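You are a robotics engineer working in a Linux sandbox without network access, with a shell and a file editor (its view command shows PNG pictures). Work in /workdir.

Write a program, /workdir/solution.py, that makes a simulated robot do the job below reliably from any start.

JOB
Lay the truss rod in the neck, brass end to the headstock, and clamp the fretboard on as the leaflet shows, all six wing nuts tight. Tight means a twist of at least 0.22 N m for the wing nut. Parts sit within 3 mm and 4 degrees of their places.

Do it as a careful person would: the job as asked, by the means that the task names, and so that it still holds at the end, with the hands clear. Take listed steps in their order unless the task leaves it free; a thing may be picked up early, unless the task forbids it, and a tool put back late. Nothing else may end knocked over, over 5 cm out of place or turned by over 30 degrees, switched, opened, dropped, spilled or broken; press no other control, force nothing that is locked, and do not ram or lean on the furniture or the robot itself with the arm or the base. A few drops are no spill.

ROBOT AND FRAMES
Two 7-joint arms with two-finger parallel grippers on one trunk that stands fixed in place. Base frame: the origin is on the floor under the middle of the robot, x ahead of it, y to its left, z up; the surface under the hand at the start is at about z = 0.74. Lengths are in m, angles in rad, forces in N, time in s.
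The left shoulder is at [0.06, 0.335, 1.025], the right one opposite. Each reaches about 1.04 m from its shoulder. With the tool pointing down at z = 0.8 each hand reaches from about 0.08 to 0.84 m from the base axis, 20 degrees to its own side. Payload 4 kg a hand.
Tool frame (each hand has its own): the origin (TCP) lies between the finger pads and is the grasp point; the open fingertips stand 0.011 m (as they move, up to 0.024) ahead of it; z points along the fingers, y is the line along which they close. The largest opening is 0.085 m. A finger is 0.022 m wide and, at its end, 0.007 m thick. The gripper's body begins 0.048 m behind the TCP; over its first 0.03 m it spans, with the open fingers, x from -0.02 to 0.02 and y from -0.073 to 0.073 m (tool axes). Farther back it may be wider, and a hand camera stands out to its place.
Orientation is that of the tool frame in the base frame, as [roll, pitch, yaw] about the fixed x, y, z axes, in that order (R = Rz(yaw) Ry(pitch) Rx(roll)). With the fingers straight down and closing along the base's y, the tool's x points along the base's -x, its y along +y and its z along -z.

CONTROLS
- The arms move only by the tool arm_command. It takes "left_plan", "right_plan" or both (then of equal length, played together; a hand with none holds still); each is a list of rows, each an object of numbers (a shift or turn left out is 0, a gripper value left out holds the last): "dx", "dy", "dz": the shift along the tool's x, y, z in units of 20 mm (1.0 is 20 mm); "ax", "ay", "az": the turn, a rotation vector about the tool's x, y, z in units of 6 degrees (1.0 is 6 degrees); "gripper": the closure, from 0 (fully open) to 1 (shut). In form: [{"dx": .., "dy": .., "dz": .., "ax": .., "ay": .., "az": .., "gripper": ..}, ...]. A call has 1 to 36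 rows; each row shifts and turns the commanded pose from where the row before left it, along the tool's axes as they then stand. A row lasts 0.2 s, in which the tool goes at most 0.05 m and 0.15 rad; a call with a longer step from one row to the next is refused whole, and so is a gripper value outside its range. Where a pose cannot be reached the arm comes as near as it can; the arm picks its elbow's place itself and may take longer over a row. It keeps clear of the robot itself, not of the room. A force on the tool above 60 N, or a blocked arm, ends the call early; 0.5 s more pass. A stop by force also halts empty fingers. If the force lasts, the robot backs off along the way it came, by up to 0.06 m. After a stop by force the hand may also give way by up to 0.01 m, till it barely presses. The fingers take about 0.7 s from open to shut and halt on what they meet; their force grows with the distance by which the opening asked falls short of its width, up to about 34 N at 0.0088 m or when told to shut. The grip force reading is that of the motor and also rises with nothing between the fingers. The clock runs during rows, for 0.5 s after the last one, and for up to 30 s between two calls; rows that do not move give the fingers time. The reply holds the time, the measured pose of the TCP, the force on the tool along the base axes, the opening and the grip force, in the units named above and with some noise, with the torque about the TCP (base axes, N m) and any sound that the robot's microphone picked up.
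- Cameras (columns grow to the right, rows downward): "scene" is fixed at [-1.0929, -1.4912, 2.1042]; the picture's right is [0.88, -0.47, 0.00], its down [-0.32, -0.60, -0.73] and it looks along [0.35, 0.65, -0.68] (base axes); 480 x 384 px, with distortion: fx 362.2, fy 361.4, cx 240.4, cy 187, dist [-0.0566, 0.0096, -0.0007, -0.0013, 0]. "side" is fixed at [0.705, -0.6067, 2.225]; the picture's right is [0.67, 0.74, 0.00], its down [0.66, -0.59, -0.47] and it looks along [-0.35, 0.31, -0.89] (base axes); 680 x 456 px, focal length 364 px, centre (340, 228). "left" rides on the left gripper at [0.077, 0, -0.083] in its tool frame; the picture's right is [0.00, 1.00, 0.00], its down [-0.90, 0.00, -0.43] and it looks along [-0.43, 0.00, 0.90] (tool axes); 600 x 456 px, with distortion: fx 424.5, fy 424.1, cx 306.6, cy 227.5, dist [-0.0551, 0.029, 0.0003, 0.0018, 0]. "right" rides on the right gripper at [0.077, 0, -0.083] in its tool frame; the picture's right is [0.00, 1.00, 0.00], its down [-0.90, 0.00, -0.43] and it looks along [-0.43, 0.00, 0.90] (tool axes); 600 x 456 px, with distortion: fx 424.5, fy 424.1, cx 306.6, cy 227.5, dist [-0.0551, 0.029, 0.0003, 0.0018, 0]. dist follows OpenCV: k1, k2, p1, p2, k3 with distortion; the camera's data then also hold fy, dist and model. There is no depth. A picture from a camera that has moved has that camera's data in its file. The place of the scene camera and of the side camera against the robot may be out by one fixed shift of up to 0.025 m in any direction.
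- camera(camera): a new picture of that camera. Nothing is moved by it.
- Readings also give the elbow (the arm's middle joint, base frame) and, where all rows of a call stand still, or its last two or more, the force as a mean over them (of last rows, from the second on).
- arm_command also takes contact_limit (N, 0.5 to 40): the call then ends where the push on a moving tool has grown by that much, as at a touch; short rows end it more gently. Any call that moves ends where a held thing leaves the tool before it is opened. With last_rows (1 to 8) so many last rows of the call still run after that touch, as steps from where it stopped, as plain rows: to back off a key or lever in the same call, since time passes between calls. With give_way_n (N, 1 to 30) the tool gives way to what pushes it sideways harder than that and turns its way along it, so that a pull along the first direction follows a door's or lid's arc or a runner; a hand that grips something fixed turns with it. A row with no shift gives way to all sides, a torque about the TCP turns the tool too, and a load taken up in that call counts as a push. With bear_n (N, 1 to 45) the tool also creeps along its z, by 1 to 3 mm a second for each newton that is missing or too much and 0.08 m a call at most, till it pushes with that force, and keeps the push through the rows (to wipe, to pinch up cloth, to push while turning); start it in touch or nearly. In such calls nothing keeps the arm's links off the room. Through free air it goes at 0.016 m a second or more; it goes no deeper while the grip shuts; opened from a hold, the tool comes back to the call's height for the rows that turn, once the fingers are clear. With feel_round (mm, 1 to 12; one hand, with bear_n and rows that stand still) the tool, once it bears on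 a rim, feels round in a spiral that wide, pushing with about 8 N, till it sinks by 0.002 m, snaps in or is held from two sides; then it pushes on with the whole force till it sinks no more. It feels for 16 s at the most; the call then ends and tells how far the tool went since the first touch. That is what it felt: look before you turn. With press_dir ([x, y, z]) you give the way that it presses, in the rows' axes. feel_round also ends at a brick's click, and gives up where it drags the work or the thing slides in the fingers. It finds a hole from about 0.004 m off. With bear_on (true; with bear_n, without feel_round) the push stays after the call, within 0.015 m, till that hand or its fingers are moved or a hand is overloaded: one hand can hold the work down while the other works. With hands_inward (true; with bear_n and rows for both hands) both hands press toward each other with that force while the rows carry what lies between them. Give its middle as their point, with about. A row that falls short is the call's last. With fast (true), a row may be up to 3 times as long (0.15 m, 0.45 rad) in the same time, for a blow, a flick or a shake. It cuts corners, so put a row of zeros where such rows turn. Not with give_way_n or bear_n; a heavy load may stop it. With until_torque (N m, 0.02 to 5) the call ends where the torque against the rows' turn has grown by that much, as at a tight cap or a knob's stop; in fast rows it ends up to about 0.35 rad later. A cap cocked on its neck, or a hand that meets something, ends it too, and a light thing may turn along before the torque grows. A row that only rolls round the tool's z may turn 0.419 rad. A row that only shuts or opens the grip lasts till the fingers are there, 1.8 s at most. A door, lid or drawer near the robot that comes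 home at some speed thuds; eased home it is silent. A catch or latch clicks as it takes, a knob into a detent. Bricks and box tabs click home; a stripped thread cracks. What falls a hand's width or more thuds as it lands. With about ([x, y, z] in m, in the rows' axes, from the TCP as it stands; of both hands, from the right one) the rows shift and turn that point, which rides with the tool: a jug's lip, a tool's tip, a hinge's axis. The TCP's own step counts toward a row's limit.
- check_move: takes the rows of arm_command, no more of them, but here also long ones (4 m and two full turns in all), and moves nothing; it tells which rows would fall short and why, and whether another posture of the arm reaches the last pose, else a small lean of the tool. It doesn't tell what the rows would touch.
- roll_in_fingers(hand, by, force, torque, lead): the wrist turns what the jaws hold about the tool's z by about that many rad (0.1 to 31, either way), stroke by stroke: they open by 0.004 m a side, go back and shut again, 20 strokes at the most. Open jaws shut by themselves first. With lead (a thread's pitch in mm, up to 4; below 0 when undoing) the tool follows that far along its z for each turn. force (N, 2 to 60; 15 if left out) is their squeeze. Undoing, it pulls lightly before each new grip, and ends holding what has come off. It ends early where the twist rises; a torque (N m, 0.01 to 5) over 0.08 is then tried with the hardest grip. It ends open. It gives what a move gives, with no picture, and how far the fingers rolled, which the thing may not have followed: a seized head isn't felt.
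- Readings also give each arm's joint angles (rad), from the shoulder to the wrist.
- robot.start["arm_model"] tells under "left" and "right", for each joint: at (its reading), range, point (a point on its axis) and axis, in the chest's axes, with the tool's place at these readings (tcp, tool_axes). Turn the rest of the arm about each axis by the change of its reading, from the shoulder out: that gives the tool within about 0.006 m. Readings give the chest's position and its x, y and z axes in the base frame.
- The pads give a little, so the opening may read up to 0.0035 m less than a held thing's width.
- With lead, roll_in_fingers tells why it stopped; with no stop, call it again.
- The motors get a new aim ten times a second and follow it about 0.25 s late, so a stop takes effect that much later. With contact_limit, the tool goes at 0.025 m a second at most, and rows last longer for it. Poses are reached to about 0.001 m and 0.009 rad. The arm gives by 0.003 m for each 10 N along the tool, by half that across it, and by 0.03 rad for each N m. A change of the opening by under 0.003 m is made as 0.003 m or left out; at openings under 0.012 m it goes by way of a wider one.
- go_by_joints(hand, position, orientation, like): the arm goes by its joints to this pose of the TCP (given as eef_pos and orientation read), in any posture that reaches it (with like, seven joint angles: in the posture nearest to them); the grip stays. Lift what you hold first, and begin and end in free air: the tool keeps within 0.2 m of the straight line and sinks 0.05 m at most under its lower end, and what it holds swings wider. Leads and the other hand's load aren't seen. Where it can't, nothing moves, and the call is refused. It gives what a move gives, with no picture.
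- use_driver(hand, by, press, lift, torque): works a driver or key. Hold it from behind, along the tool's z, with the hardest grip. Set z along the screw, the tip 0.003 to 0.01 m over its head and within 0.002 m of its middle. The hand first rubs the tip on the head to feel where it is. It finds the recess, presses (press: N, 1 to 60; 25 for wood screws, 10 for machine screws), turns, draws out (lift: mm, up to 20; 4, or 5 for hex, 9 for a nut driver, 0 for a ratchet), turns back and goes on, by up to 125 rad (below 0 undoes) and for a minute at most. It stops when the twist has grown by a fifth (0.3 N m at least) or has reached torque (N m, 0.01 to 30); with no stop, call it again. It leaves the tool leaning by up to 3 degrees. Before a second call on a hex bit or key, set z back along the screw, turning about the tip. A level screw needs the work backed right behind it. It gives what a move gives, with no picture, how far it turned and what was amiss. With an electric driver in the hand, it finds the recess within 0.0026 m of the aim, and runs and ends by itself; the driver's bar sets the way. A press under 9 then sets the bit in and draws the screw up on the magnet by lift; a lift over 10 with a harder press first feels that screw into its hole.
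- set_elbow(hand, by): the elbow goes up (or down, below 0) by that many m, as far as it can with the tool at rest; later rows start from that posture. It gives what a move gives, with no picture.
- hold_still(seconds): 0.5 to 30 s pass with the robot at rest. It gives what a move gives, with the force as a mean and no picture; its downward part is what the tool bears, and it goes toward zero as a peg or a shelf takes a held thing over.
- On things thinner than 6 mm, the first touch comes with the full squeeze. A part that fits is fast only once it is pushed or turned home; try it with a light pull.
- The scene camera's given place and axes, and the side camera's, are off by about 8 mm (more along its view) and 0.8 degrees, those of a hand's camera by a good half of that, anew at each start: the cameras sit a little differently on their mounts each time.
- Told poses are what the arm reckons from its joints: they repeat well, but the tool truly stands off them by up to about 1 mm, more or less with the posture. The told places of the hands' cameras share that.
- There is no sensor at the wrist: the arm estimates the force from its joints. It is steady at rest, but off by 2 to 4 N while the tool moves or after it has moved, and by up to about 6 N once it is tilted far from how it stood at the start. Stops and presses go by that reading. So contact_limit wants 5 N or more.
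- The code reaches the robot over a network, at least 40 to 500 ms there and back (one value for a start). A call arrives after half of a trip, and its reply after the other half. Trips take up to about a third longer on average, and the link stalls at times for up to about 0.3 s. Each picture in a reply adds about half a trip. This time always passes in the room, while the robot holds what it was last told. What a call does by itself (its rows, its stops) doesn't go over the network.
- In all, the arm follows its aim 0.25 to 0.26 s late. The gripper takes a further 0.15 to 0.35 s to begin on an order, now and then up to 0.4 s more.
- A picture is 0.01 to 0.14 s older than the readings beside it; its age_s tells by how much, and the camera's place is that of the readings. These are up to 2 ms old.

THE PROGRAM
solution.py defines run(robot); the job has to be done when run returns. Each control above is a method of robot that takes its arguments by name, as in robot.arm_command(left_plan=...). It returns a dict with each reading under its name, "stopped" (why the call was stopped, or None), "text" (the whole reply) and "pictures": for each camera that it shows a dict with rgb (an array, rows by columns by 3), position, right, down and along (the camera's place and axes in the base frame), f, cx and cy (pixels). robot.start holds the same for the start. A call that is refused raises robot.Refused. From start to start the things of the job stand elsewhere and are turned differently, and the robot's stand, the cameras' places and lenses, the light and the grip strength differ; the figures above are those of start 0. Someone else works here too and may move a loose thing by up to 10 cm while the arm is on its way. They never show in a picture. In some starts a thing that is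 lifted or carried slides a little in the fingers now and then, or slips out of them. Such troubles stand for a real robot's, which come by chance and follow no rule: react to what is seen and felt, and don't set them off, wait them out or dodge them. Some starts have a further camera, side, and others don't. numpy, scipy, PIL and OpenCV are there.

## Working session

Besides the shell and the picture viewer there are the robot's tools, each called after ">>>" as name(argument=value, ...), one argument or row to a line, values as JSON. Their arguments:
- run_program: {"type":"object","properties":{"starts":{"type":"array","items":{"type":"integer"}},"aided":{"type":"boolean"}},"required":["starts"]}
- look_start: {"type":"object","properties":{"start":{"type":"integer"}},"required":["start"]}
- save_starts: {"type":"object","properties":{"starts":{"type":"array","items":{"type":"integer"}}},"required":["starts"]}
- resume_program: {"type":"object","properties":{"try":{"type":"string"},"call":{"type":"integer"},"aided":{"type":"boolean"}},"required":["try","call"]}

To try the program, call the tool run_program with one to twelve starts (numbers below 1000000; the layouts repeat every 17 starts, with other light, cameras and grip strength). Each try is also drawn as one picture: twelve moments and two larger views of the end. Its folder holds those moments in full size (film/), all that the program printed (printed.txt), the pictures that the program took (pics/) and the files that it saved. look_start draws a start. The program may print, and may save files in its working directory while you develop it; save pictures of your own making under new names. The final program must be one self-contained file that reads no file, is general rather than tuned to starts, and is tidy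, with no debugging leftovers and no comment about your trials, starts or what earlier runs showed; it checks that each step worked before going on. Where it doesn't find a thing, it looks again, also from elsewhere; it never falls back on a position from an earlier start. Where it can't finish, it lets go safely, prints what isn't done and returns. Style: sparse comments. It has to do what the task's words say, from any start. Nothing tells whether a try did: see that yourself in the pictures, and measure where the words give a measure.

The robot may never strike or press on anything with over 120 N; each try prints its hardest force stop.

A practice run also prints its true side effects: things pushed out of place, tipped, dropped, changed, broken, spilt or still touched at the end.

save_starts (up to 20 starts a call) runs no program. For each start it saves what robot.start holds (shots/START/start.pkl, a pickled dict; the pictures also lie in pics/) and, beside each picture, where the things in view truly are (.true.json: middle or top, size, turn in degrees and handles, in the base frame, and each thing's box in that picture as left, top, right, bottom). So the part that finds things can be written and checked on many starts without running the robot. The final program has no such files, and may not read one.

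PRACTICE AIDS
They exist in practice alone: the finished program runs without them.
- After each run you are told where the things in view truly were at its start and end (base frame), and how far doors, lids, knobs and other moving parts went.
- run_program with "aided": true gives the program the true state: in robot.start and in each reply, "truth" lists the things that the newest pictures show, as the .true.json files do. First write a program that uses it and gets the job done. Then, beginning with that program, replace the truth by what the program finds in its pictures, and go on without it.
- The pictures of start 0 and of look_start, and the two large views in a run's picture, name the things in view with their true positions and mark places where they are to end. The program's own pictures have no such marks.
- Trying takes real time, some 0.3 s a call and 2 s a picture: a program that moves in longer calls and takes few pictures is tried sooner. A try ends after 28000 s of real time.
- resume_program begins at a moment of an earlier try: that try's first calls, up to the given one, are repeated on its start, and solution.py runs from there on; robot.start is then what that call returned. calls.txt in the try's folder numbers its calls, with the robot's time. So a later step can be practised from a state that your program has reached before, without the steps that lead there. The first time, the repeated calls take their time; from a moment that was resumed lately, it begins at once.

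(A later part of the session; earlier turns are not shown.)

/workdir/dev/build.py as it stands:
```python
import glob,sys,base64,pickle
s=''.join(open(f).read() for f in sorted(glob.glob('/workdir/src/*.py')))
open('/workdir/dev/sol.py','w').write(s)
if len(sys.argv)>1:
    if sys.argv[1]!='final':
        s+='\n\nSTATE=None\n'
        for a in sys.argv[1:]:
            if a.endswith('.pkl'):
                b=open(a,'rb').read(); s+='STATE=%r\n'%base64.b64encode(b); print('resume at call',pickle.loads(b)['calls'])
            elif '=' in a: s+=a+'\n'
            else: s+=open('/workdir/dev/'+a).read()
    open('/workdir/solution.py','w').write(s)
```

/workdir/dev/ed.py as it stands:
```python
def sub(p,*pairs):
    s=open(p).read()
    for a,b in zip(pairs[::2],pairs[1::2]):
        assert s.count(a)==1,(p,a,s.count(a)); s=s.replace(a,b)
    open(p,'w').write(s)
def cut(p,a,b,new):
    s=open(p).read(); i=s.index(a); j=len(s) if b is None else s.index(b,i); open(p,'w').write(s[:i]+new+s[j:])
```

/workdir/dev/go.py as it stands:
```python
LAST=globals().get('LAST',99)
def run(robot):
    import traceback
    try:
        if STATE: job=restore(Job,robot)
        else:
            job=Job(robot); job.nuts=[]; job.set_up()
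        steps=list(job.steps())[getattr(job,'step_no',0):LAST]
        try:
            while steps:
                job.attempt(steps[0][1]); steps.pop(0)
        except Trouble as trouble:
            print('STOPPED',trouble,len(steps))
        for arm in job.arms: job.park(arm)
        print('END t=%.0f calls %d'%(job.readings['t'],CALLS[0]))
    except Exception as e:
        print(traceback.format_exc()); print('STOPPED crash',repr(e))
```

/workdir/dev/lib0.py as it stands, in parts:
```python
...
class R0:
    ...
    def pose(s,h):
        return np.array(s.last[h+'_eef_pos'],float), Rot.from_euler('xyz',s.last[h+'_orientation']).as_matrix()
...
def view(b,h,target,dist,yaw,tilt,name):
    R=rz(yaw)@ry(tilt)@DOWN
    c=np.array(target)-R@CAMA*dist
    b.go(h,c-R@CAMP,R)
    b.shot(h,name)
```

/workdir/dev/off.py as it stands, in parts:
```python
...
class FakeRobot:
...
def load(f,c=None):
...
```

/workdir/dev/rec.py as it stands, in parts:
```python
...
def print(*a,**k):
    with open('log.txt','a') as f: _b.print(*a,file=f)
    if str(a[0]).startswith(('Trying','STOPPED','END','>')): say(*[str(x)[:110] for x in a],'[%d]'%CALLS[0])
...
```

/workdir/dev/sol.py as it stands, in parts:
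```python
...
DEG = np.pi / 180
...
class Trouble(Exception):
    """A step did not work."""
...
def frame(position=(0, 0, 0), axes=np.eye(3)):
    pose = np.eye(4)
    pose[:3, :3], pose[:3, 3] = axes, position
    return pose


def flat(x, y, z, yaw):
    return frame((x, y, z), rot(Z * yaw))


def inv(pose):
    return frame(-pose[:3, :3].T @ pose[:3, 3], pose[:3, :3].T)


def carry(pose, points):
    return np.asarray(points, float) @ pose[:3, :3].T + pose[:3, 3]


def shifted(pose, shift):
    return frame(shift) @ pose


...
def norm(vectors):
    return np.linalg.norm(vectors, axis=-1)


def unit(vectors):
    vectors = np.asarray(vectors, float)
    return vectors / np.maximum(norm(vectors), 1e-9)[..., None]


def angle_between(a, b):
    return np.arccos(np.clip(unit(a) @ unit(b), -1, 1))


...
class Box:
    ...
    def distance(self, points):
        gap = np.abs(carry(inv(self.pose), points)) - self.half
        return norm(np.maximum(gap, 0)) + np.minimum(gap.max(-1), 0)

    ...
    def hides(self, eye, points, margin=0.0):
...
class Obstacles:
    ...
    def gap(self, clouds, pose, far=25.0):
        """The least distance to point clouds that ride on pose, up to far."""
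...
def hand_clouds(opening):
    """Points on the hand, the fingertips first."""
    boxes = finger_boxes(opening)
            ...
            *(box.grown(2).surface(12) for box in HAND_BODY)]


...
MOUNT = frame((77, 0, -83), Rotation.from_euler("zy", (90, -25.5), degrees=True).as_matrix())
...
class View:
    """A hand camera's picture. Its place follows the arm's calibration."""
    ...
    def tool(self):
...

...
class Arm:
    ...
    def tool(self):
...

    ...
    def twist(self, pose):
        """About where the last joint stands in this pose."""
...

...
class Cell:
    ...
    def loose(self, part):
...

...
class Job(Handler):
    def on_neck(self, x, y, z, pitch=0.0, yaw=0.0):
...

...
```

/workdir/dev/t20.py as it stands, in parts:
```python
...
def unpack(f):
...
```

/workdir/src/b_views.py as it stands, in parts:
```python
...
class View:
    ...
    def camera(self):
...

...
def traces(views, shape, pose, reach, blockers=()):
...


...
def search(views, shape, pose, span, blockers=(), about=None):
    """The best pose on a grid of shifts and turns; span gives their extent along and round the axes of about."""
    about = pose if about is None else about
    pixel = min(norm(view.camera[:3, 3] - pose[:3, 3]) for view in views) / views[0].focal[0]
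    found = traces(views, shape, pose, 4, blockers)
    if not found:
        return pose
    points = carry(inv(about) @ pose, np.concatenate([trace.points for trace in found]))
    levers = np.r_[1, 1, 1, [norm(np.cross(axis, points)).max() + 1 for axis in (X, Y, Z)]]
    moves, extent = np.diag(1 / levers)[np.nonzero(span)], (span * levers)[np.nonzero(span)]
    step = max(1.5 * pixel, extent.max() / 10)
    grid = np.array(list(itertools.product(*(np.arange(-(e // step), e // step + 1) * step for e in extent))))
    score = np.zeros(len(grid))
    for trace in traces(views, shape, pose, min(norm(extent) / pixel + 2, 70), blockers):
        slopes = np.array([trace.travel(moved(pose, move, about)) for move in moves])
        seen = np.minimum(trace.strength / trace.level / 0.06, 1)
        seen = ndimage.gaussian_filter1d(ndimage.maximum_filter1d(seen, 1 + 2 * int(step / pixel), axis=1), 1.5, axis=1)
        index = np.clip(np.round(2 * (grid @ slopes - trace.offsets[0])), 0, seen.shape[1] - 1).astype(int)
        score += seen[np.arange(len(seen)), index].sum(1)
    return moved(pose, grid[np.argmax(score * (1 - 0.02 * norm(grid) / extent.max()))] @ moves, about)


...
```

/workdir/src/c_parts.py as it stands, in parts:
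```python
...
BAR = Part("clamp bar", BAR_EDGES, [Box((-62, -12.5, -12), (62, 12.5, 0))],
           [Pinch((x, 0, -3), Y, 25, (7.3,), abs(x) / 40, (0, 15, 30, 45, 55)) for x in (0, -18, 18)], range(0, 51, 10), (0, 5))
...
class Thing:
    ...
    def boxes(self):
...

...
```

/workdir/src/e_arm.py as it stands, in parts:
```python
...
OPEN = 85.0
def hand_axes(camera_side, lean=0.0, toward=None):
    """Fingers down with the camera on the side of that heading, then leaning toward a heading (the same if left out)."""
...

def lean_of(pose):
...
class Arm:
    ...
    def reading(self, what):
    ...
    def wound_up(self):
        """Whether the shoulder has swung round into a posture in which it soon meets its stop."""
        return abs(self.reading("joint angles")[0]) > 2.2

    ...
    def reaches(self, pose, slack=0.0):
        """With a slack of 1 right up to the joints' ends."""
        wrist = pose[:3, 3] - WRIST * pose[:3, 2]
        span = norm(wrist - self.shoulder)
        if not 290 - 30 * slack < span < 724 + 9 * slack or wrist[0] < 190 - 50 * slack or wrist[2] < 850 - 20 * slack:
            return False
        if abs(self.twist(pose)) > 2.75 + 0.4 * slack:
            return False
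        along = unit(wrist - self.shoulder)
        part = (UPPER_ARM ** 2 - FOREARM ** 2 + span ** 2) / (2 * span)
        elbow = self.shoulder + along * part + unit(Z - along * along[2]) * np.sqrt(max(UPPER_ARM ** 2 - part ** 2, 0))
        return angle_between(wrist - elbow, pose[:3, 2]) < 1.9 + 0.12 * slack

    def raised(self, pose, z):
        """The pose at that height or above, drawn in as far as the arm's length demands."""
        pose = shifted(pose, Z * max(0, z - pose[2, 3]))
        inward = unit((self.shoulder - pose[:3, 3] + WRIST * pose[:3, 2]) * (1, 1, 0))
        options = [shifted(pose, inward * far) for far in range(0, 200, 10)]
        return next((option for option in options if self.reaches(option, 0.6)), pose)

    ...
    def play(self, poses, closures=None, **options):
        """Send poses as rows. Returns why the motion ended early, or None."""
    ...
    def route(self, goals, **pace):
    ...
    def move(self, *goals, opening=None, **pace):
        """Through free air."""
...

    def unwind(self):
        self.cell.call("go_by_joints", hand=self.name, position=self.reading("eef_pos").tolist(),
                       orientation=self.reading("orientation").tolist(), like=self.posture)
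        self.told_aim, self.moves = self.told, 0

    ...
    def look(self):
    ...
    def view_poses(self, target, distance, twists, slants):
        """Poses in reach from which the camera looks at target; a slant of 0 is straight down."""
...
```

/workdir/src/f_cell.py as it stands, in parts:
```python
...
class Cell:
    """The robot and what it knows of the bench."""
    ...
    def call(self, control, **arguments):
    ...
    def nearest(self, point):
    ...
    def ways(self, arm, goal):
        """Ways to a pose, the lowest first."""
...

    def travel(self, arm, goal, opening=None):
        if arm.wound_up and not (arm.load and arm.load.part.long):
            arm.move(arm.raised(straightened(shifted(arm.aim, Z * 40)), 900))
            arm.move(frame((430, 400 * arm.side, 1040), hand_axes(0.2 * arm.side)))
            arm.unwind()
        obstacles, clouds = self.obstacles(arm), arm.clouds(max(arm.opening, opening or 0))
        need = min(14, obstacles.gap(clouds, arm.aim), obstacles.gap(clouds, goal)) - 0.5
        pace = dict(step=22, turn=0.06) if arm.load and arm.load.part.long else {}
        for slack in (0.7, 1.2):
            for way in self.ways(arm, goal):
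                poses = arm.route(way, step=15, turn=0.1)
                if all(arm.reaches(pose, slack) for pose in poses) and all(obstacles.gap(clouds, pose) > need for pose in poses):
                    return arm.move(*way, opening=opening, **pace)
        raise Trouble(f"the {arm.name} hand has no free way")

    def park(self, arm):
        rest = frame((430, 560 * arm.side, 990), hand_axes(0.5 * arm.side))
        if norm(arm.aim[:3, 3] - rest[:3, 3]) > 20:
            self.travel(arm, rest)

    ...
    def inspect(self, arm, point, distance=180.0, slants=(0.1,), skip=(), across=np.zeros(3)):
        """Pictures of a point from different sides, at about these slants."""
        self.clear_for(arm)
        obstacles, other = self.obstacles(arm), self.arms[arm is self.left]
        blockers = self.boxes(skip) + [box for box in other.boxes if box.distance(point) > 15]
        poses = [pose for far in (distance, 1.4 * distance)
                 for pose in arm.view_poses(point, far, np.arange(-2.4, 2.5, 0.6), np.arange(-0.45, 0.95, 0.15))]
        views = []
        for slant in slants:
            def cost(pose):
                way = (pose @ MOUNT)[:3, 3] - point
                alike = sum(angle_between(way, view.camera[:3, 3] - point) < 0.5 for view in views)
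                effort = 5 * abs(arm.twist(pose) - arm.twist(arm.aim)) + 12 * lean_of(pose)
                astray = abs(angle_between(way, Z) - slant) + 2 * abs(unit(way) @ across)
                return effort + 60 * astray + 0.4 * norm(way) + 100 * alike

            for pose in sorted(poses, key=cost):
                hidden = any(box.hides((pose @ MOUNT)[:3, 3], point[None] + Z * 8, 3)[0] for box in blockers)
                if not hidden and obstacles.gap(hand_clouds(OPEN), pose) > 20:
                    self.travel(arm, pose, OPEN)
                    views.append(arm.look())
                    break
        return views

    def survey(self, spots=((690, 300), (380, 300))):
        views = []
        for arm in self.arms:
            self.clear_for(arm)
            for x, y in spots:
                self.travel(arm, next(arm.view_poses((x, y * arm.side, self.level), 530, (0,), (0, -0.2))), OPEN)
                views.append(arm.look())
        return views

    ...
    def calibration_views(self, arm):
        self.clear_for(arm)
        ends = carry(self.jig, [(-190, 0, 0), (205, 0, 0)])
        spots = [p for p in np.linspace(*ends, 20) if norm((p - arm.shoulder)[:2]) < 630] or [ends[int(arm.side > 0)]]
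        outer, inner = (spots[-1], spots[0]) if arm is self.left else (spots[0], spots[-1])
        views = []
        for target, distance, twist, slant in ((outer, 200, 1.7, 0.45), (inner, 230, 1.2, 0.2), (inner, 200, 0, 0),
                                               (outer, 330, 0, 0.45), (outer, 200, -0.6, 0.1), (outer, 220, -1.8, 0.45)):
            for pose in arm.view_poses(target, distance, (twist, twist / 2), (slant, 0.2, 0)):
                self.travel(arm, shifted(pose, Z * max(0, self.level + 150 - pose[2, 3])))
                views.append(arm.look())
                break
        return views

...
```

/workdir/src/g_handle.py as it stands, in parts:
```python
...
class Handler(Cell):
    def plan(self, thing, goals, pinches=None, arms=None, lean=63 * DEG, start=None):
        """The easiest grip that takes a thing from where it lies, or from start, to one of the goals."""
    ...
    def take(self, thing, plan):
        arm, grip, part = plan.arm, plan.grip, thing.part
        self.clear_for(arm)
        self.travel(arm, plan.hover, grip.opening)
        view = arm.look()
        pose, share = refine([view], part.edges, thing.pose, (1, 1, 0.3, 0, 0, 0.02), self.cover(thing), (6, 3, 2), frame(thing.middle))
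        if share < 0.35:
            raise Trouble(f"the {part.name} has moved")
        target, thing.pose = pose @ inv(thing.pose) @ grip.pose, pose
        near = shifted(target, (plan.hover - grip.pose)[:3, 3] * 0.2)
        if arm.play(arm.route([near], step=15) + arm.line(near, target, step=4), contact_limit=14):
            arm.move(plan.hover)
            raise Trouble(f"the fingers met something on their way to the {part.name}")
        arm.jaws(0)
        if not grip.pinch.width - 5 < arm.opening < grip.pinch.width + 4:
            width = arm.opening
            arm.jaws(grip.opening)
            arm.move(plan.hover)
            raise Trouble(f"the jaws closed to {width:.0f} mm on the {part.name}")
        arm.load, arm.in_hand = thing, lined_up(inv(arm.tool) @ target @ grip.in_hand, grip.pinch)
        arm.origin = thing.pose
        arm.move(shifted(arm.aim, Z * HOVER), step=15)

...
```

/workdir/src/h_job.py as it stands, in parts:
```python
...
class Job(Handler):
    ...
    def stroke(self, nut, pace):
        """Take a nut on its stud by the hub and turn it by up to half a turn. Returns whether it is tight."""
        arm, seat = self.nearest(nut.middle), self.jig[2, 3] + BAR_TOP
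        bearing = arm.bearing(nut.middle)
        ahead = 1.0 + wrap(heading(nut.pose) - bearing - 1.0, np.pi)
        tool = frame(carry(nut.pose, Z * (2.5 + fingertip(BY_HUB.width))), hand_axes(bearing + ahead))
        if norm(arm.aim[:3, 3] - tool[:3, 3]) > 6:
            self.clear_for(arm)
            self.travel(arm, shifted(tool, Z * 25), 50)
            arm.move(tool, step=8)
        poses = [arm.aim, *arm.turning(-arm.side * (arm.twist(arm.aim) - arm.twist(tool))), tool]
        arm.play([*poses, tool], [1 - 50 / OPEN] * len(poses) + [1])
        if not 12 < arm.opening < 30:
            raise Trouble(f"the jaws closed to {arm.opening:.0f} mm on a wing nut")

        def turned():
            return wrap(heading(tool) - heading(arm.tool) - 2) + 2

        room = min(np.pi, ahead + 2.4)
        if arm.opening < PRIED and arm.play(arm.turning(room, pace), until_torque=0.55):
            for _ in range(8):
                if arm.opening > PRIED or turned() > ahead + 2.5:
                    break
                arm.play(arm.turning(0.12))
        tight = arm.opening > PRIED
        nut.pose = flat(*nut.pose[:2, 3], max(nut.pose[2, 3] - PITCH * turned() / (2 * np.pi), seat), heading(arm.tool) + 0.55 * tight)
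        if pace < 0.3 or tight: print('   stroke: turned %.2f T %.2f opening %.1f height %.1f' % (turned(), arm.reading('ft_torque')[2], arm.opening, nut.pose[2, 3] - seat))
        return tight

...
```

```bash
cd /workdir && cat runs/033_start17/log.txt | cut -c1-260; ls runs/033_start17 | tr '\n' ' '
```

```text
## step 0 lay_rod call 37 t=99
  [39] take truss rod [774.47 376.7  748.61] yaw 90.5 tilt 0.0 left: width 6 open 18 lean 0 twist 1.6 stretch 717 cost 1.2 -> goal lean 0 twist 1.2
     got width 5.9
   measure truss rod 3 views [np.float64(1.0), np.float64(1.0)] slid 1.7 [ 0.87  0.08 -0.92 -0.01  0.07  0.21]
   check truss rod 1.0 0.45 [-0.16 -0.27 -0.25 -0.01  0.    0.01]
## step 1 put call 69 t=174
  [74] take pin [ 604.23 -231.4   780.77] yaw 91.7 tilt 0.0 right: width 5 open 17 lean 0 twist 0.1 stretch 559 cost 0.6 -> goal lean 0 twist 0.1
     got width 4.8
   measure pin 2 views [np.float64(0.92), np.float64(0.83)] slid 1.1 [ 0.56  0.   -0.96  0.   -0.78 -0.  ]
   check pin 1.0 0.29 [-0.02 -0.03 -0.29  0.05  0.01  0.  ]
## step 2 put call 91 t=225
  [95] take pin [ 605.88 -287.42  781.05] yaw 91.7 tilt 0.0 right: width 5 open 17 lean 24 twist -0.1 stretch 419 cost 1.5 -> goal lean 24 twist -0.1
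     got width 4.8
   measure pin 2 views [np.float64(0.9), np.float64(0.92)] slid 1.0 [-0.18  0.01 -0.93 -0.    0.51 -0.  ]
   check pin 0.93 0.81 [ 0.16 -0.02  0.79  0.04  0.04 -0.  ]
## step 3 put call 112 t=273
  [115] take fretboard [697.84 354.09 762.97] yaw 93.7 tilt 0.0 left: width 50 open 60 lean 0 twist 1.5 stretch 642 cost 0.8 -> goal lean 0 twist 1.1
     got width 49.9
   measure fretboard 3 views [np.float64(0.8), np.float64(0.8)] slid 0.9 [ 0.26 -0.08 -0.23  0.02  0.11 -0.08]
   check fretboard 0.98 1.27 [ 0.7  -0.66  0.5  -0.09 -0.01 -0.03]
## step 4 put call 142 t=349
  [149] take caul [ 689.55 -137.88  762.89] yaw 87.9 tilt 0.0 right: width 50 open 60 lean 10 twist 1.3 stretch 639 cost 1.1 -> goal lean 10 twist 0.9
     got width 49.9
   measure caul 3 views [np.float64(0.82), np.float64(0.82)] slid 2.0 [ 0.45 -0.63 -0.95  0.01  0.01 -0.28]
   check caul 0.96 1.8 [ 0.8  -0.53  0.75  0.16  0.03 -0.06]
## step 5 put call 176 t=424
  [179] take clamp bar [757.97  30.62 751.28] yaw 82.4 tilt 0.0 right: width 25 open 37 lean 30 twist 1.1 stretch 707 cost 2.0 -> goal lean 30 twist -0.7
Trying again: the clamp bar has moved.
  [194] take clamp bar [ 758.54 -156.39  751.12] yaw 90.0 tilt 0.0 right: width 25 open 37 lean 0 twist 1.3 stretch 723 cost 1.2 -> goal lean 0 twist -0.5
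     got width 24.9
Trying again: the left hand has no free way.
   [218] left rows 16 {} -> [723.99 127.46 831.16] lean 17 miss [-0.15  1.31 -0.23  0.15  0.09  0.17] joints [ 2.99 -1.1   2.16  1.21  1.06  1.01 -0.57] elbow [0.43 0.37 1.22] F [ 0.1 -0.6 -0.4]
  [219] take clamp bar [742.41 120.59 750.98] yaw 82.4 tilt 0.0 left: width 25 open 37 lean 0 twist 1.4 stretch 717 cost 1.2 -> goal lean 0 twist -0.7
   [220] left rows 5 {} -> [723.6  127.64 874.86] lean 6 miss [ -0.52   1.3  -25.14  -1.69  -5.73  -0.16] joints [ 3.06 -1.32  1.62  0.82  1.4   1.61 -0.44] elbow [0.47 0.35 1.14] F [ 0.5 -0.1 -0.2]
Trying again: the left hand was stopped on its way: the arm fell short.
   [221] left rows 1 {} -> [723.6  127.64 874.96] lean 6 miss [  0.    -0.   -39.9   -1.7   -5.73  -0.  ] joints [ 3.06 -1.32  1.62  0.82  1.4   1.61 -0.44] elbow [0.47 0.35 1.14] F [ 0.5 -0.2 -0.2]
STOPPED the left hand was stopped on its way: the arm fell short 5
   [222] left rows 1 {} -> [723.5  127.64 875.86] lean 6 miss [ -0.1   -0.   -39.1   -1.7   -5.73  -0.  ] joints [ 3.06 -1.31  1.66  0.82  1.36  1.59 -0.43] elbow [0.46 0.35 1.14] F [ 0.7 -1.2 -0.4]
Traceback (most recent call last):
  File "solution.py", line 1724, in run
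    for arm in job.arms: job.park(arm)
                         ~~~~~~~~^^^^^
  File "solution.py", line 1074, in park
    self.travel(arm, rest)
    ~~~~~~~~~~~^^^^^^^^^^^
  File "solution.py", line 1058, in travel
    arm.move(arm.raised(straightened(shifted(arm.aim, Z * 40)), 900))
    ~~~~~~~~^^^^^^^^^^^^^^^^^^^^^^^^^^^^^^^^^^^^^^^^^^^^^^^^^^^^^^^^^
  File "solution.py", line 950, in move
    raise Trouble(f"the {self.name} hand was stopped on its way: {stopped}")
<run_path>.Trouble: the left hand was stopped on its way: the arm fell short

STOPPED crash Trouble('the left hand was stopped on its way: the arm fell short')
calls.txt ck_00.pkl ck_01.pkl ck_02.pkl ck_03.pkl ck_04.pkl ck_05.pkl film film.png log.txt pics printed.txt solution.py v0039.pkl v0041.pkl v0047.pkl v0049.pkl v0050.pkl v0068.pkl v0072.pkl v0074.pkl v0076.pkl v0082.pkl v0083.pkl v0090.pkl v0093.pkl v0095.pkl v0097.pkl v0103.pkl v0104.pkl v0111.pkl v0115.pkl v0117.pkl v0123.pkl v0125.pkl v0126.pkl v0141.pkl v0145.pkl v0147.pkl v0149.pkl v0151.pkl v0157.pkl v0159.pkl v0160.pkl v0175.pkl v0179.pkl v0182.pkl v0185.pkl v0187.pkl v0190.pkl v0192.pkl v0194.pkl v0196.pkl v0209.pkl v0211.pkl v0214.pkl v0216.pkl v0219.pkl 
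```

View /workdir/runs/033_start17/film.png

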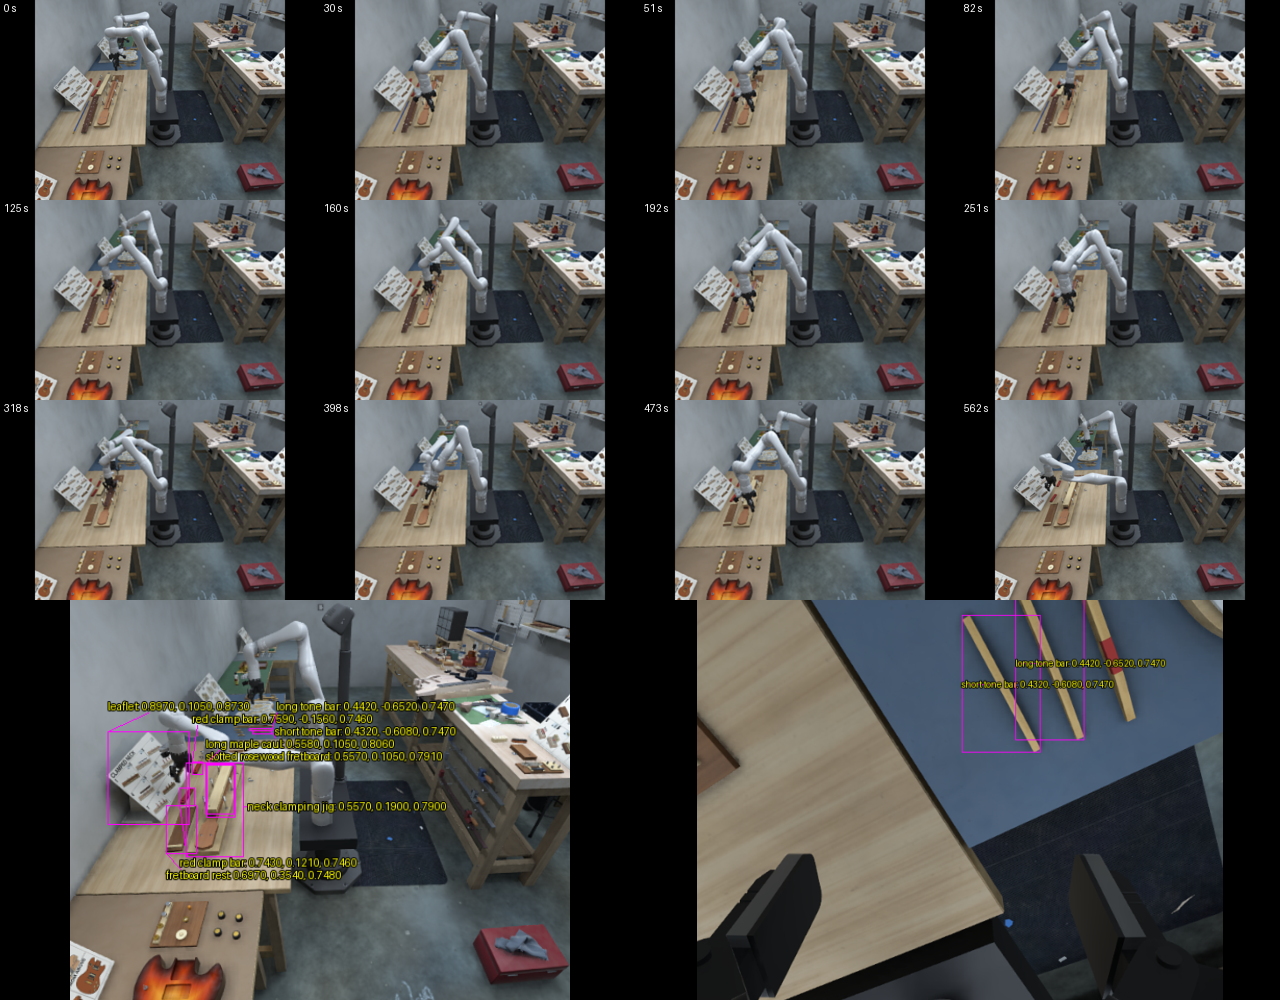

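```bash
cd /workdir && python3 - <<'E'
import sys; sys.path.insert(0,'dev')
from ed import *
sub('src/e_arm.py','''        return angle_between(wrist - elbow, pose[:3, 2]) < 1.9 + 0.12 * slack
''','''        # Where the upper arm stands upright, the shoulder may swing round.
        forward = (elbow - self.shoulder) @ unit(along * (1, 1, 0))
        return forward > 70 - 50 * slack and angle_between(wrist - elbow, pose[:3, 2]) < 1.9 + 0.12 * slack
''',
'''        """The pose at that height or above, drawn in as far as the arm's length demands."""''',
'''        """The pose at that height or above, drawn in or out as far as the arm's reach demands."""''',
'''for far in range(0, 200, 10)]''','''for far in sorted(range(-100, 200, 10), key=abs)]''',
'''        return abs(self.reading("joint angles")[0]) > 2.2''','''        return abs(self.reading("joint angles")[0]) > 2.0''',
'''    def unwind(self):
        self.cell.call(''','''    def unwind(self):
        self.play(self.route([self.raised(shifted(self.aim, Z * 60), 900)]))
        self.move(frame((400, 400 * self.side, 1040), hand_axes(0.2 * self.side)))
        self.cell.call(''')
cut('src/f_cell.py','    def travel(self','    def park(self','''    def way(self, arm, goal, opening=0):
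        """The lowest free way to a pose, or None."""
        obstacles, clouds = self.obstacles(arm), arm.clouds(max(arm.opening, opening))
        need = min(14, obstacles.gap(clouds, arm.aim), obstacles.gap(clouds, goal)) - 0.5
        for slack in (0.7, 1.2):
            for way in self.ways(arm, goal):
                poses = arm.route(way, step=15, turn=0.1)
                within = [arm.reaches(pose, slack) for pose in poses]
                if not arm.reaches(arm.aim, slack):
                    within = within[within.index(True):] if any(within[:20]) else within
                if all(within) and all(obstacles.gap(clouds, pose) > need for pose in poses):
                    return way
        return None

    def travel(self, arm, *goals, opening=None):
        """Go to the first of the goals that there is a free way to."""
        long_load = arm.load and arm.load.part.long
        if arm.wound_up and not long_load:
            arm.unwind()
        way = next(filter(None, (self.way(arm, goal, opening or 0) for goal in goals)), None)
        if not way:
            raise Trouble(f"the {arm.name} hand has no free way")
        arm.move(*way, opening=opening, **(dict(step=22, turn=0.06) if long_load else {}))

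''')
sub('src/f_cell.py','''            for pose in sorted(poses, key=cost):
                hidden = any(box.hides((pose @ MOUNT)[:3, 3], point[None] + Z * 8, 3)[0] for box in blockers)
                if not hidden and obstacles.gap(hand_clouds(OPEN), pose) > 20:
                    self.travel(arm, pose, OPEN)
                    views.append(arm.look())
                    break
        return views
''','''            self.travel(arm, *itertools.islice(filter(suits, sorted(poses, key=cost)), 8), opening=OPEN)
            views.append(arm.look())
        return views
''','''        views = []
        for slant in slants:
            def cost''','''        views = []

        def suits(pose):
            hidden = any(box.hides((pose @ MOUNT)[:3, 3], point[None] + Z * 8, 3)[0] for box in blockers)
            return not hidden and obstacles.gap(hand_clouds(OPEN), pose) > 20

        for slant in slants:
            def cost''',
'''    def survey(self, spots=((690, 300), (380, 300))):''','''    def survey(self, spots=((690, 300, 0), (380, 300, 0.4))):''',
'''            for x, y in spots:
                self.travel(arm, next(arm.view_poses((x, y * arm.side, self.level), 530, (0,), (0, -0.2))), OPEN)''',
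'''            for x, y, slant in spots:
                poses = arm.view_poses((x, y * arm.side, self.level), 530, (0,), slant + np.array([0, -0.1, 0.1, -0.2, 0.2]))
                self.travel(arm, *poses, opening=OPEN)''')
sub('src/g_handle.py','self.travel(arm, plan.hover, grip.opening)','self.travel(arm, plan.hover, opening=grip.opening)')
sub('src/h_job.py','self.travel(arm, shifted(tool, Z * 25), 50)','self.travel(arm, shifted(tool, Z * 25), opening=50)')
E
python3 dev/build.py; cat > dev/t27.py <<'E'
from t20 import *
c=unpack('runs/032_start17/ck_00.pkl')
for arm in c.arms:
    for x,y,s in ((690,300,0),(380,300,.4)):
        print([ (p[:3,3].round(), round(lean_of(p)/DEG)) for p in arm.view_poses((x,y*arm.side,740),530,(0,),s+np.array([0,-.1,.1,-.2,.2]))])
    print('park',arm.reaches(frame((430, 560 * arm.side, 990), hand_axes(0.5 * arm.side))))
# calibration views available for jig range
arm=c.left
for yj in (-10,90,190,290):
  jig=flat(557,yj-85,787.5,np.pi/2)
  for arm in c.arms:
    ends = carry(jig, [(-190, 0, 0), (205, 0, 0)])
    spots = [p for p in np.linspace(*ends, 20) if norm((p - arm.shoulder)[:2]) < 630] or [ends[int(arm.side > 0)]]
    outer, inner = (spots[-1], spots[0]) if arm is c.left else (spots[0], spots[-1])
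    print(yj,arm.name,[len(list(arm.view_poses(t,d,(tw,tw/2),(s,.2,0)))) for t,d,tw,s in ((outer, 200, 1.7, 0.45), (inner, 230, 1.2, 0.2), (inner, 200, 0, 0),(outer, 330, 0, 0.45), (outer, 200, -0.6, 0.1), (outer, 220, -1.8, 0.45))])
for p in ((294,-300),(294,0),(350,335),(400,-335)):
    arm=c.nearest(np.r_[p,750]); ps=list(arm.view_poses((*p,750),175,np.arange(-2.4,2.5,.6),np.arange(-.45,.95,.15)))
    print(p,len(ps),sorted({round(angle_between((q@MOUNT)[:3,3]-(*p,750),Z),2) for q in ps}))
for s in glob.glob('shots/*/start.pkl'):
    d=pickle.load(open(s,'rb')); r=FakeRobot(); r.start=d; cc=Cell(r); print([(a.reaches(a.aim),a.reaches(a.aim,1.2)) for a in cc.arms],end=' ')
E
python3 dev/t27.py
```

```text
[(array([ 656.,  302., 1162.]), 25), (array([ 614.,  304., 1156.]), 31), (array([ 699.,  300., 1163.]), 20)]
[(array([ 512.,  286., 1142.]), 3), (array([ 552.,  281., 1126.]), 3)]
park True
[(array([ 656., -302., 1162.]), 25), (array([ 614., -304., 1156.]), 31), (array([ 699., -300., 1163.]), 20)]
[(array([ 512., -286., 1142.]), 3), (array([ 552., -281., 1126.]), 3)]
park True
-10 left [6, 6, 6, 6, 6, 6]
-10 right [6, 6, 6, 4, 6, 6]
90 left [6, 6, 6, 4, 6, 6]
90 right [6, 6, 6, 6, 6, 6]
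190 left [6, 6, 6, 4, 6, 6]
190 right [6, 6, 6, 6, 6, 6]
290 left [6, 6, 6, 4, 6, 6]
290 right [6, 6, 6, 4, 6, 6]
(294, -300) 30 [np.float64(0.0), np.float64(0.15), np.float64(0.3), np.float64(0.45), np.float64(0.6), np.float64(0.75), np.float64(0.9)]
(294, 0) 65 [np.float64(0.0), np.float64(0.15), np.float64(0.3), np.float64(0.45), np.float64(0.6), np.float64(0.75), np.float64(0.9)]
(350, 335) 58 [np.float64(0.0), np.float64(0.15), np.float64(0.3), np.float64(0.45), np.float64(0.6), np.float64(0.75), np.float64(0.9)]
(400, -335) 71 [np.float64(0.0), np.float64(0.15), np.float64(0.3), np.float64(0.45), np.float64(0.6), np.float64(0.75), np.float64(0.9)]
[(np.True_, np.True_), (False, np.True_)] [(np.True_, np.True_), (np.True_, np.True_)] [(np.True_, np.True_), (False, np.True_)] [(np.True_, np.True_), (False, np.True_)] [(np.True_, np.True_), (False, np.True_)] [(np.True_, np.True_), (False, np.True_)] [(np.True_, np.True_), (False, np.True_)] [(np.True_, np.True_), (False, np.True_)] [(np.True_, np.True_), (False, np.True_)] [(np.True_, np.True_), (False, np.True_)] [(np.True_, np.True_), (False, np.True_)] [(np.True_, np.True_), (False, np.True_)] [(np.True_, np.True_), (False, np.True_)] [(np.True_, np.True_), (False, np.True_)] [(np.True_, np.True_), (False, np.True_)] [(False, np.True_), (False, np.True_)] [(False, np.True_), (False, np.True_)] 
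```

```bash
cd /workdir && python3 dev/build.py rec.py go.py
```

```text
(no output)
```

>>> run_program(
  starts=[17],
)

```text
start 17: the program ran to its end; ended at 547 s after 207 calls; force stops 0; side effects: fb bar2 is still touched; picture: runs/034_start17/film.png
truly, at the start (base frame, m): blue truss rod middle [0.773, 0.376, 0.745], turned -89.0 degrees; slotted rosewood fretboard middle [0.697, 0.354, 0.76], turned -86.0 degrees; long maple caul middle [0.689, -0.137, 0.752], turned -92.0 degrees; brass locating pin middle [0.604, -0.231, 0.766], turned -88.0 degrees; brass locating pin middle [0.606, -0.287, 0.766], turned -88.0 degrees; red clamp bar middle [0.758, 0.031, 0.746], turned -8.0 degrees; red clamp bar middle [0.759, -0.156, 0.746], turned 0.0 degrees; red clamp bar middle [0.879, -0.212, 0.746], turned 5.0 degrees; wing nut middle [0.433, -0.005, 0.748], turned -54.0 degrees; wing nut middle [0.694, -0.403, 0.748], turned 45.0 degrees; wing nut middle [0.761, -0.27, 0.748], turned 4.0 degrees; wing nut middle [0.545, -0.194, 0.757], turned -39.0 degrees; wing nut middle [0.774, -0.331, 0.748], turned 120.0 degrees; neck clamping jig middle [0.557, 0.19, 0.79], turned -90.0 degrees; wing nut board middle [0.557, -0.261, 0.75], turned -88.0 degrees
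truly, at the end (base frame, m): blue truss rod middle [0.557, 0.114, 0.783], turned -90.0 degrees; slotted rosewood fretboard middle [0.557, 0.105, 0.791], turned -90.0 degrees; long maple caul middle [0.557, 0.105, 0.806], turned -90.0 degrees; brass locating pin middle [0.569, 0.3, 0.792], turned -45.0 degrees; red clamp bar middle [0.558, -0.045, 0.824], turned -90.0 degrees; red clamp bar middle [0.759, -0.156, 0.746], turned 0.0 degrees; red clamp bar middle [0.424, -0.556, 0.963], turned -117.0 degrees; wing nut middle [0.433, -0.005, 0.748], turned -54.0 degrees; wing nut middle [0.694, -0.403, 0.748], turned 45.0 degrees; wing nut middle [0.761, -0.27, 0.748], turned 4.0 degrees; wing nut middle [0.32, -0.107, 0.748], turned -87.0 degrees; wing nut middle [0.545, -0.194, 0.757], turned -39.0 degrees; wing nut middle [0.774, -0.331, 0.748], turned 120.0 degrees; short tone bar middle [0.432, -0.608, 0.747], turned 2.0 degrees; long tone bar middle [0.442, -0.652, 0.747], turned -1.0 degrees; short brace middle [0.567, -0.564, 0.745], turned 0.0 degrees
Trying again: the left hand has no free way. [181]
Trying again: the left hand has no free way. [205]
STOPPED the right hand has no free way 24 [206]
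END t=547 calls 207 [207]
```

```bash
cd /workdir; sed -n '/step 5/,$p' runs/034_start17/log.txt | sed 's/np.float64//g' | cut -c1-200
```

```text
## step 5 put call 152 t=389
  [155] take clamp bar [757.99  30.54 751.16] yaw 82.3 tilt 0.0 right: width 25 open 37 lean 30 twist 1.1 stretch 707 cost 2.0 -> goal lean 30 twist -0.7
     got width 24.9
   measure clamp bar 2 views [(0.46), (0.47)] slid 0.6 [ 0.58  0.19  0.02  0.01  0.02 -0.04]
   check clamp bar 1.0 0.99 [ 0.83  0.14  0.18 -0.01 -0.22  0.03]
## step 6 put call 173 t=455
  [175] take clamp bar [ 758.67 -156.19  751.36] yaw 90.0 tilt 0.0 right: width 25 open 37 lean 0 twist 1.3 stretch 723 cost 1.3 -> goal lean 0 twist -0.7
     got width 24.9
Trying again: the left hand has no free way.
  [199] take clamp bar [ 879.22 -212.51  751.15] yaw 95.4 tilt 0.0 right: width 25 open 69 lean 30 twist 0.9 stretch 716 cost 4.5 -> goal lean 30 twist -0.9
     got width 25.3
Trying again: the left hand has no free way.
STOPPED the right hand has no free way 24
END t=547 calls 207
```

```bash
cd /workdir && cat > dev/kin.py <<'E'
# purely kinematic stand-in for planning tests
from t20 import *
def set_pose(c,arm,tool,opening=None):
    told=inv(arm.base)@tool; arm.told_aim=told
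    c.readings[arm.name+'_eef_pos']=told[:3,3]/1000; c.readings[arm.name+'_orientation']=Rotation.from_matrix(told[:3,:3]).as_euler('xyz')
    j=list(c.readings[arm.name+'_joint angles']); j[6]=arm.twist(tool); j[0]=0; c.readings[arm.name+'_joint angles']=j
    if opening is not None: c.readings[arm.name+'_width']=opening/1000
    if arm.load: arm.load.pose=tool@arm.in_hand
def kin(ck):
    c=unpack(ck)
    for a in c.arms: set_pose(c,a,a.aim,(1-a.closure)*85)
    def play(self,poses,closures=None,**o):
        op=None if closures is None else (1-closures[-1])*85
        set_pose(self.cell,self,poses[-1],op)
    Arm.play=play
    def look(self):
        v=View.__new__(View); v.arm=self; v.told=self.told; v.opening=self.opening; return v
    Arm.look=look
    return c
def hold(c,thing,plan):
    a=plan.arm; a.load,a.in_hand=thing,plan.grip.in_hand; set_pose(c,a,plan.grip.pose,plan.grip.pinch.width)
E
cat > dev/t28.py <<'E'
from kin import *
c=kin('runs/034_start17/ck_06.pkl')
goals=[c.on_neck(0,0,42,yaw=y*DEG) for y in (90,-90)]
for thing in c.loose(BAR):
    plan=c.plan(thing,goals); hold(c,thing,plan); arm=plan.arm
    set_pose(c,arm,shifted(plan.goal,Z*33.5)@inv(arm.in_hand)); other=c.left
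    print(arm.tool, other.tool[:3,3])
    point=thing.middle
    poses=[pose for far in (200,280) for pose in other.view_poses(point, far, np.arange(-2.4, 2.5, 0.6), np.arange(-0.45, 0.95, 0.15))]
    obstacles=c.obstacles(other); blockers=c.boxes([thing])+[b for b in arm.boxes if b.distance(point)>15]
    free=[p for p in poses if obstacles.gap(hand_clouds(OPEN),p)>20]
    vis=[p for p in free if not any(box.hides((p @ MOUNT)[:3, 3], point[None] + Z * 8, 3)[0] for box in blockers)]
    print(len(poses),len(free),len(vis))
    for p in free: print(p[:3,3],round(other.twist(p),1),round(lean_of(p)/DEG),round(angle_between((p@MOUNT)[:3,3]-point,Z),2),[k for k,box in enumerate(blockers) if box.hides((p @ MOUNT)[:3, 3], point[None] + Z * 8, 3)[0]],len(c.boxes([thing])),c.way(other,p,85) is not None)
    arm.load=None; break
E
python3 dev/t28.py
```

```text
[[  0.87   0.     0.5  549.64]
 [  0.    -1.     0.   104.96]
 [  0.5   -0.    -0.87 878.23]
 [  0.     0.     0.     1.  ]] [429.95 559.98 989.91]
142 4 2
[563.6  209.94 996.78] 1.9 51 0.45 [] 39 True
[ 575.78  195.53 1005.47] -1.5 17 0.75 [43] 39 True
[ 623.64  169.11 1005.47] -0.9 17 0.75 [] 39 True
[580.08 216.29 989.97] -1.3 26 0.9 [43] 39 True
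```

```bash
cd /workdir && python3 - <<'E'
import sys; sys.path.insert(0,'dev')
from ed import *
cut('src/f_cell.py','    def travel(self','    def park(self','''    def approach(self, arm, goals, opening=None):
        """Go to the first of the goals that there is a free way to. Returns whether there was one."""
        long_load = arm.load and arm.load.part.long
        if arm.wound_up and not long_load:
            arm.unwind()
        way = next(filter(None, (self.way(arm, goal, opening or 0) for goal in itertools.islice(goals, 8))), None)
        if way:
            arm.move(*way, opening=opening, **(dict(step=22, turn=0.06) if long_load else {}))
        return bool(way)

    def travel(self, arm, goal, opening=None):
        if not self.approach(arm, [goal], opening):
            raise Trouble(f"the {arm.name} hand has no free way")

''')
sub('src/f_cell.py','''            self.travel(arm, *itertools.islice(filter(suits, sorted(poses, key=cost)), 8), opening=OPEN)
            views.append(arm.look())
''','''            if self.approach(arm, filter(suits, sorted(poses, key=cost)), OPEN):
                views.append(arm.look())
''','''                self.travel(arm, *poses, opening=OPEN)
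                views.append(arm.look())''','''                if self.approach(arm, poses, OPEN):
                    views.append(arm.look())''',
'''        poses = [pose for far in (distance, 1.4 * distance)
                 for pose in arm.view_poses(point, far, np.arange(-2.4, 2.5, 0.6), np.arange(-0.45, 0.95, 0.15))]''',
'''        poses = [pose for far in (distance, distance + 60, distance + 130)
                 for pose in arm.view_poses(point, far, np.arange(-2.4, 2.5, 0.4), np.arange(-0.45, 1.25, 0.15))]''',
'''            for pose in arm.view_poses(target, distance, (twist, twist / 2), (slant, 0.2, 0)):
                self.travel(arm, shifted(pose, Z * max(0, self.level + 150 - pose[2, 3])))
                views.append(arm.look())
                break
''','''            poses = arm.view_poses(target, distance, (twist, twist / 2), (slant, 0.2, 0))
            if self.approach(arm, (shifted(pose, Z * max(0, self.level + 150 - pose[2, 3])) for pose in poses)):
                views.append(arm.look())
''')
sub('src/g_handle.py','arm.origin = thing.pose','arm.origin = arm.tool @ arm.in_hand')
sub('src/b_views.py','''    pixel = min(norm(view.camera[:3, 3] - pose[:3, 3]) for view in views) / views[0].focal[0]
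    found = traces(views, shape, pose, 4, blockers)
    if not found:
        return pose
''','''    found = traces(views, shape, pose, 4, blockers)
    if not found:
        return pose
    pixel = min(norm(view.camera[:3, 3] - pose[:3, 3]) for view in views) / views[0].focal[0]
''')
E
python3 dev/build.py rec.py runs/034_start17/ck_06.pkl go.py
```

```text
resume at call 173
```

>>> resume_program(
  try="034_start17",
  call=173,
)

```text
start 17: the program ran to its end; ended at 1994 s after 523 calls; force stops 0; side effects: none; picture: runs/035_start17/film.png
truly, at the start (base frame, m): blue truss rod middle [0.773, 0.376, 0.745], turned -89.0 degrees; slotted rosewood fretboard middle [0.697, 0.354, 0.76], turned -86.0 degrees; long maple caul middle [0.689, -0.137, 0.752], turned -92.0 degrees; brass locating pin middle [0.604, -0.231, 0.766], turned -88.0 degrees; brass locating pin middle [0.606, -0.287, 0.766], turned -88.0 degrees; red clamp bar middle [0.758, 0.031, 0.746], turned -8.0 degrees; red clamp bar middle [0.759, -0.156, 0.746], turned 0.0 degrees; red clamp bar middle [0.879, -0.212, 0.746], turned 5.0 degrees; wing nut middle [0.433, -0.005, 0.748], turned -54.0 degrees; wing nut middle [0.694, -0.403, 0.748], turned 45.0 degrees; wing nut middle [0.761, -0.27, 0.748], turned 4.0 degrees; wing nut middle [0.545, -0.194, 0.757], turned -39.0 degrees; wing nut middle [0.774, -0.331, 0.748], turned 120.0 degrees; neck clamping jig middle [0.557, 0.19, 0.79], turned -90.0 degrees; wing nut board middle [0.557, -0.261, 0.75], turned -88.0 degrees
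truly, at the end (base frame, m): blue truss rod middle [0.557, 0.114, 0.783], turned -90.0 degrees; slotted rosewood fretboard middle [0.557, 0.105, 0.791], turned -90.0 degrees; long maple caul middle [0.557, 0.105, 0.806], turned -90.0 degrees; red clamp bar middle [0.558, -0.045, 0.824], turned -90.0 degrees; red clamp bar middle [0.557, 0.105, 0.824], turned -90.0 degrees; red clamp bar middle [0.558, 0.254, 0.824], turned -90.0 degrees; wing nut middle [0.694, -0.403, 0.748], turned 45.0 degrees; wing nut middle [0.604, -0.045, 0.841], turned 95.0 degrees; wing nut middle [0.394, 0.073, 0.748], turned 7.0 degrees; wing nut middle [0.395, 0.198, 0.748], turned -1.0 degrees; short tone bar middle [0.432, -0.608, 0.747], turned 2.0 degrees; long tone bar middle [0.442, -0.652, 0.747], turned -1.0 degrees; short brace middle [0.567, -0.564, 0.745], turned 0.0 degrees; red-marked cross brace middle [0.497, -0.698, 0.747], turned 0.0 degrees; short brace middle [0.587, -0.608, 0.745], turned 3.0 degrees; short brace middle [0.607, -0.652, 0.745], turned -2.0 degrees
Trying again: the wing nut has moved. [292]
Trying again: the wing nut has moved. [358]
Trying again: a wing nut can't be stood up. [489]
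Trying again: a wing nut can't be stood up. [559]
Trying again: a wing nut can't be stood up. [625]
STOPPED a wing nut can't be stood up 18 [695]
END t=1994 calls 696 [696]
```

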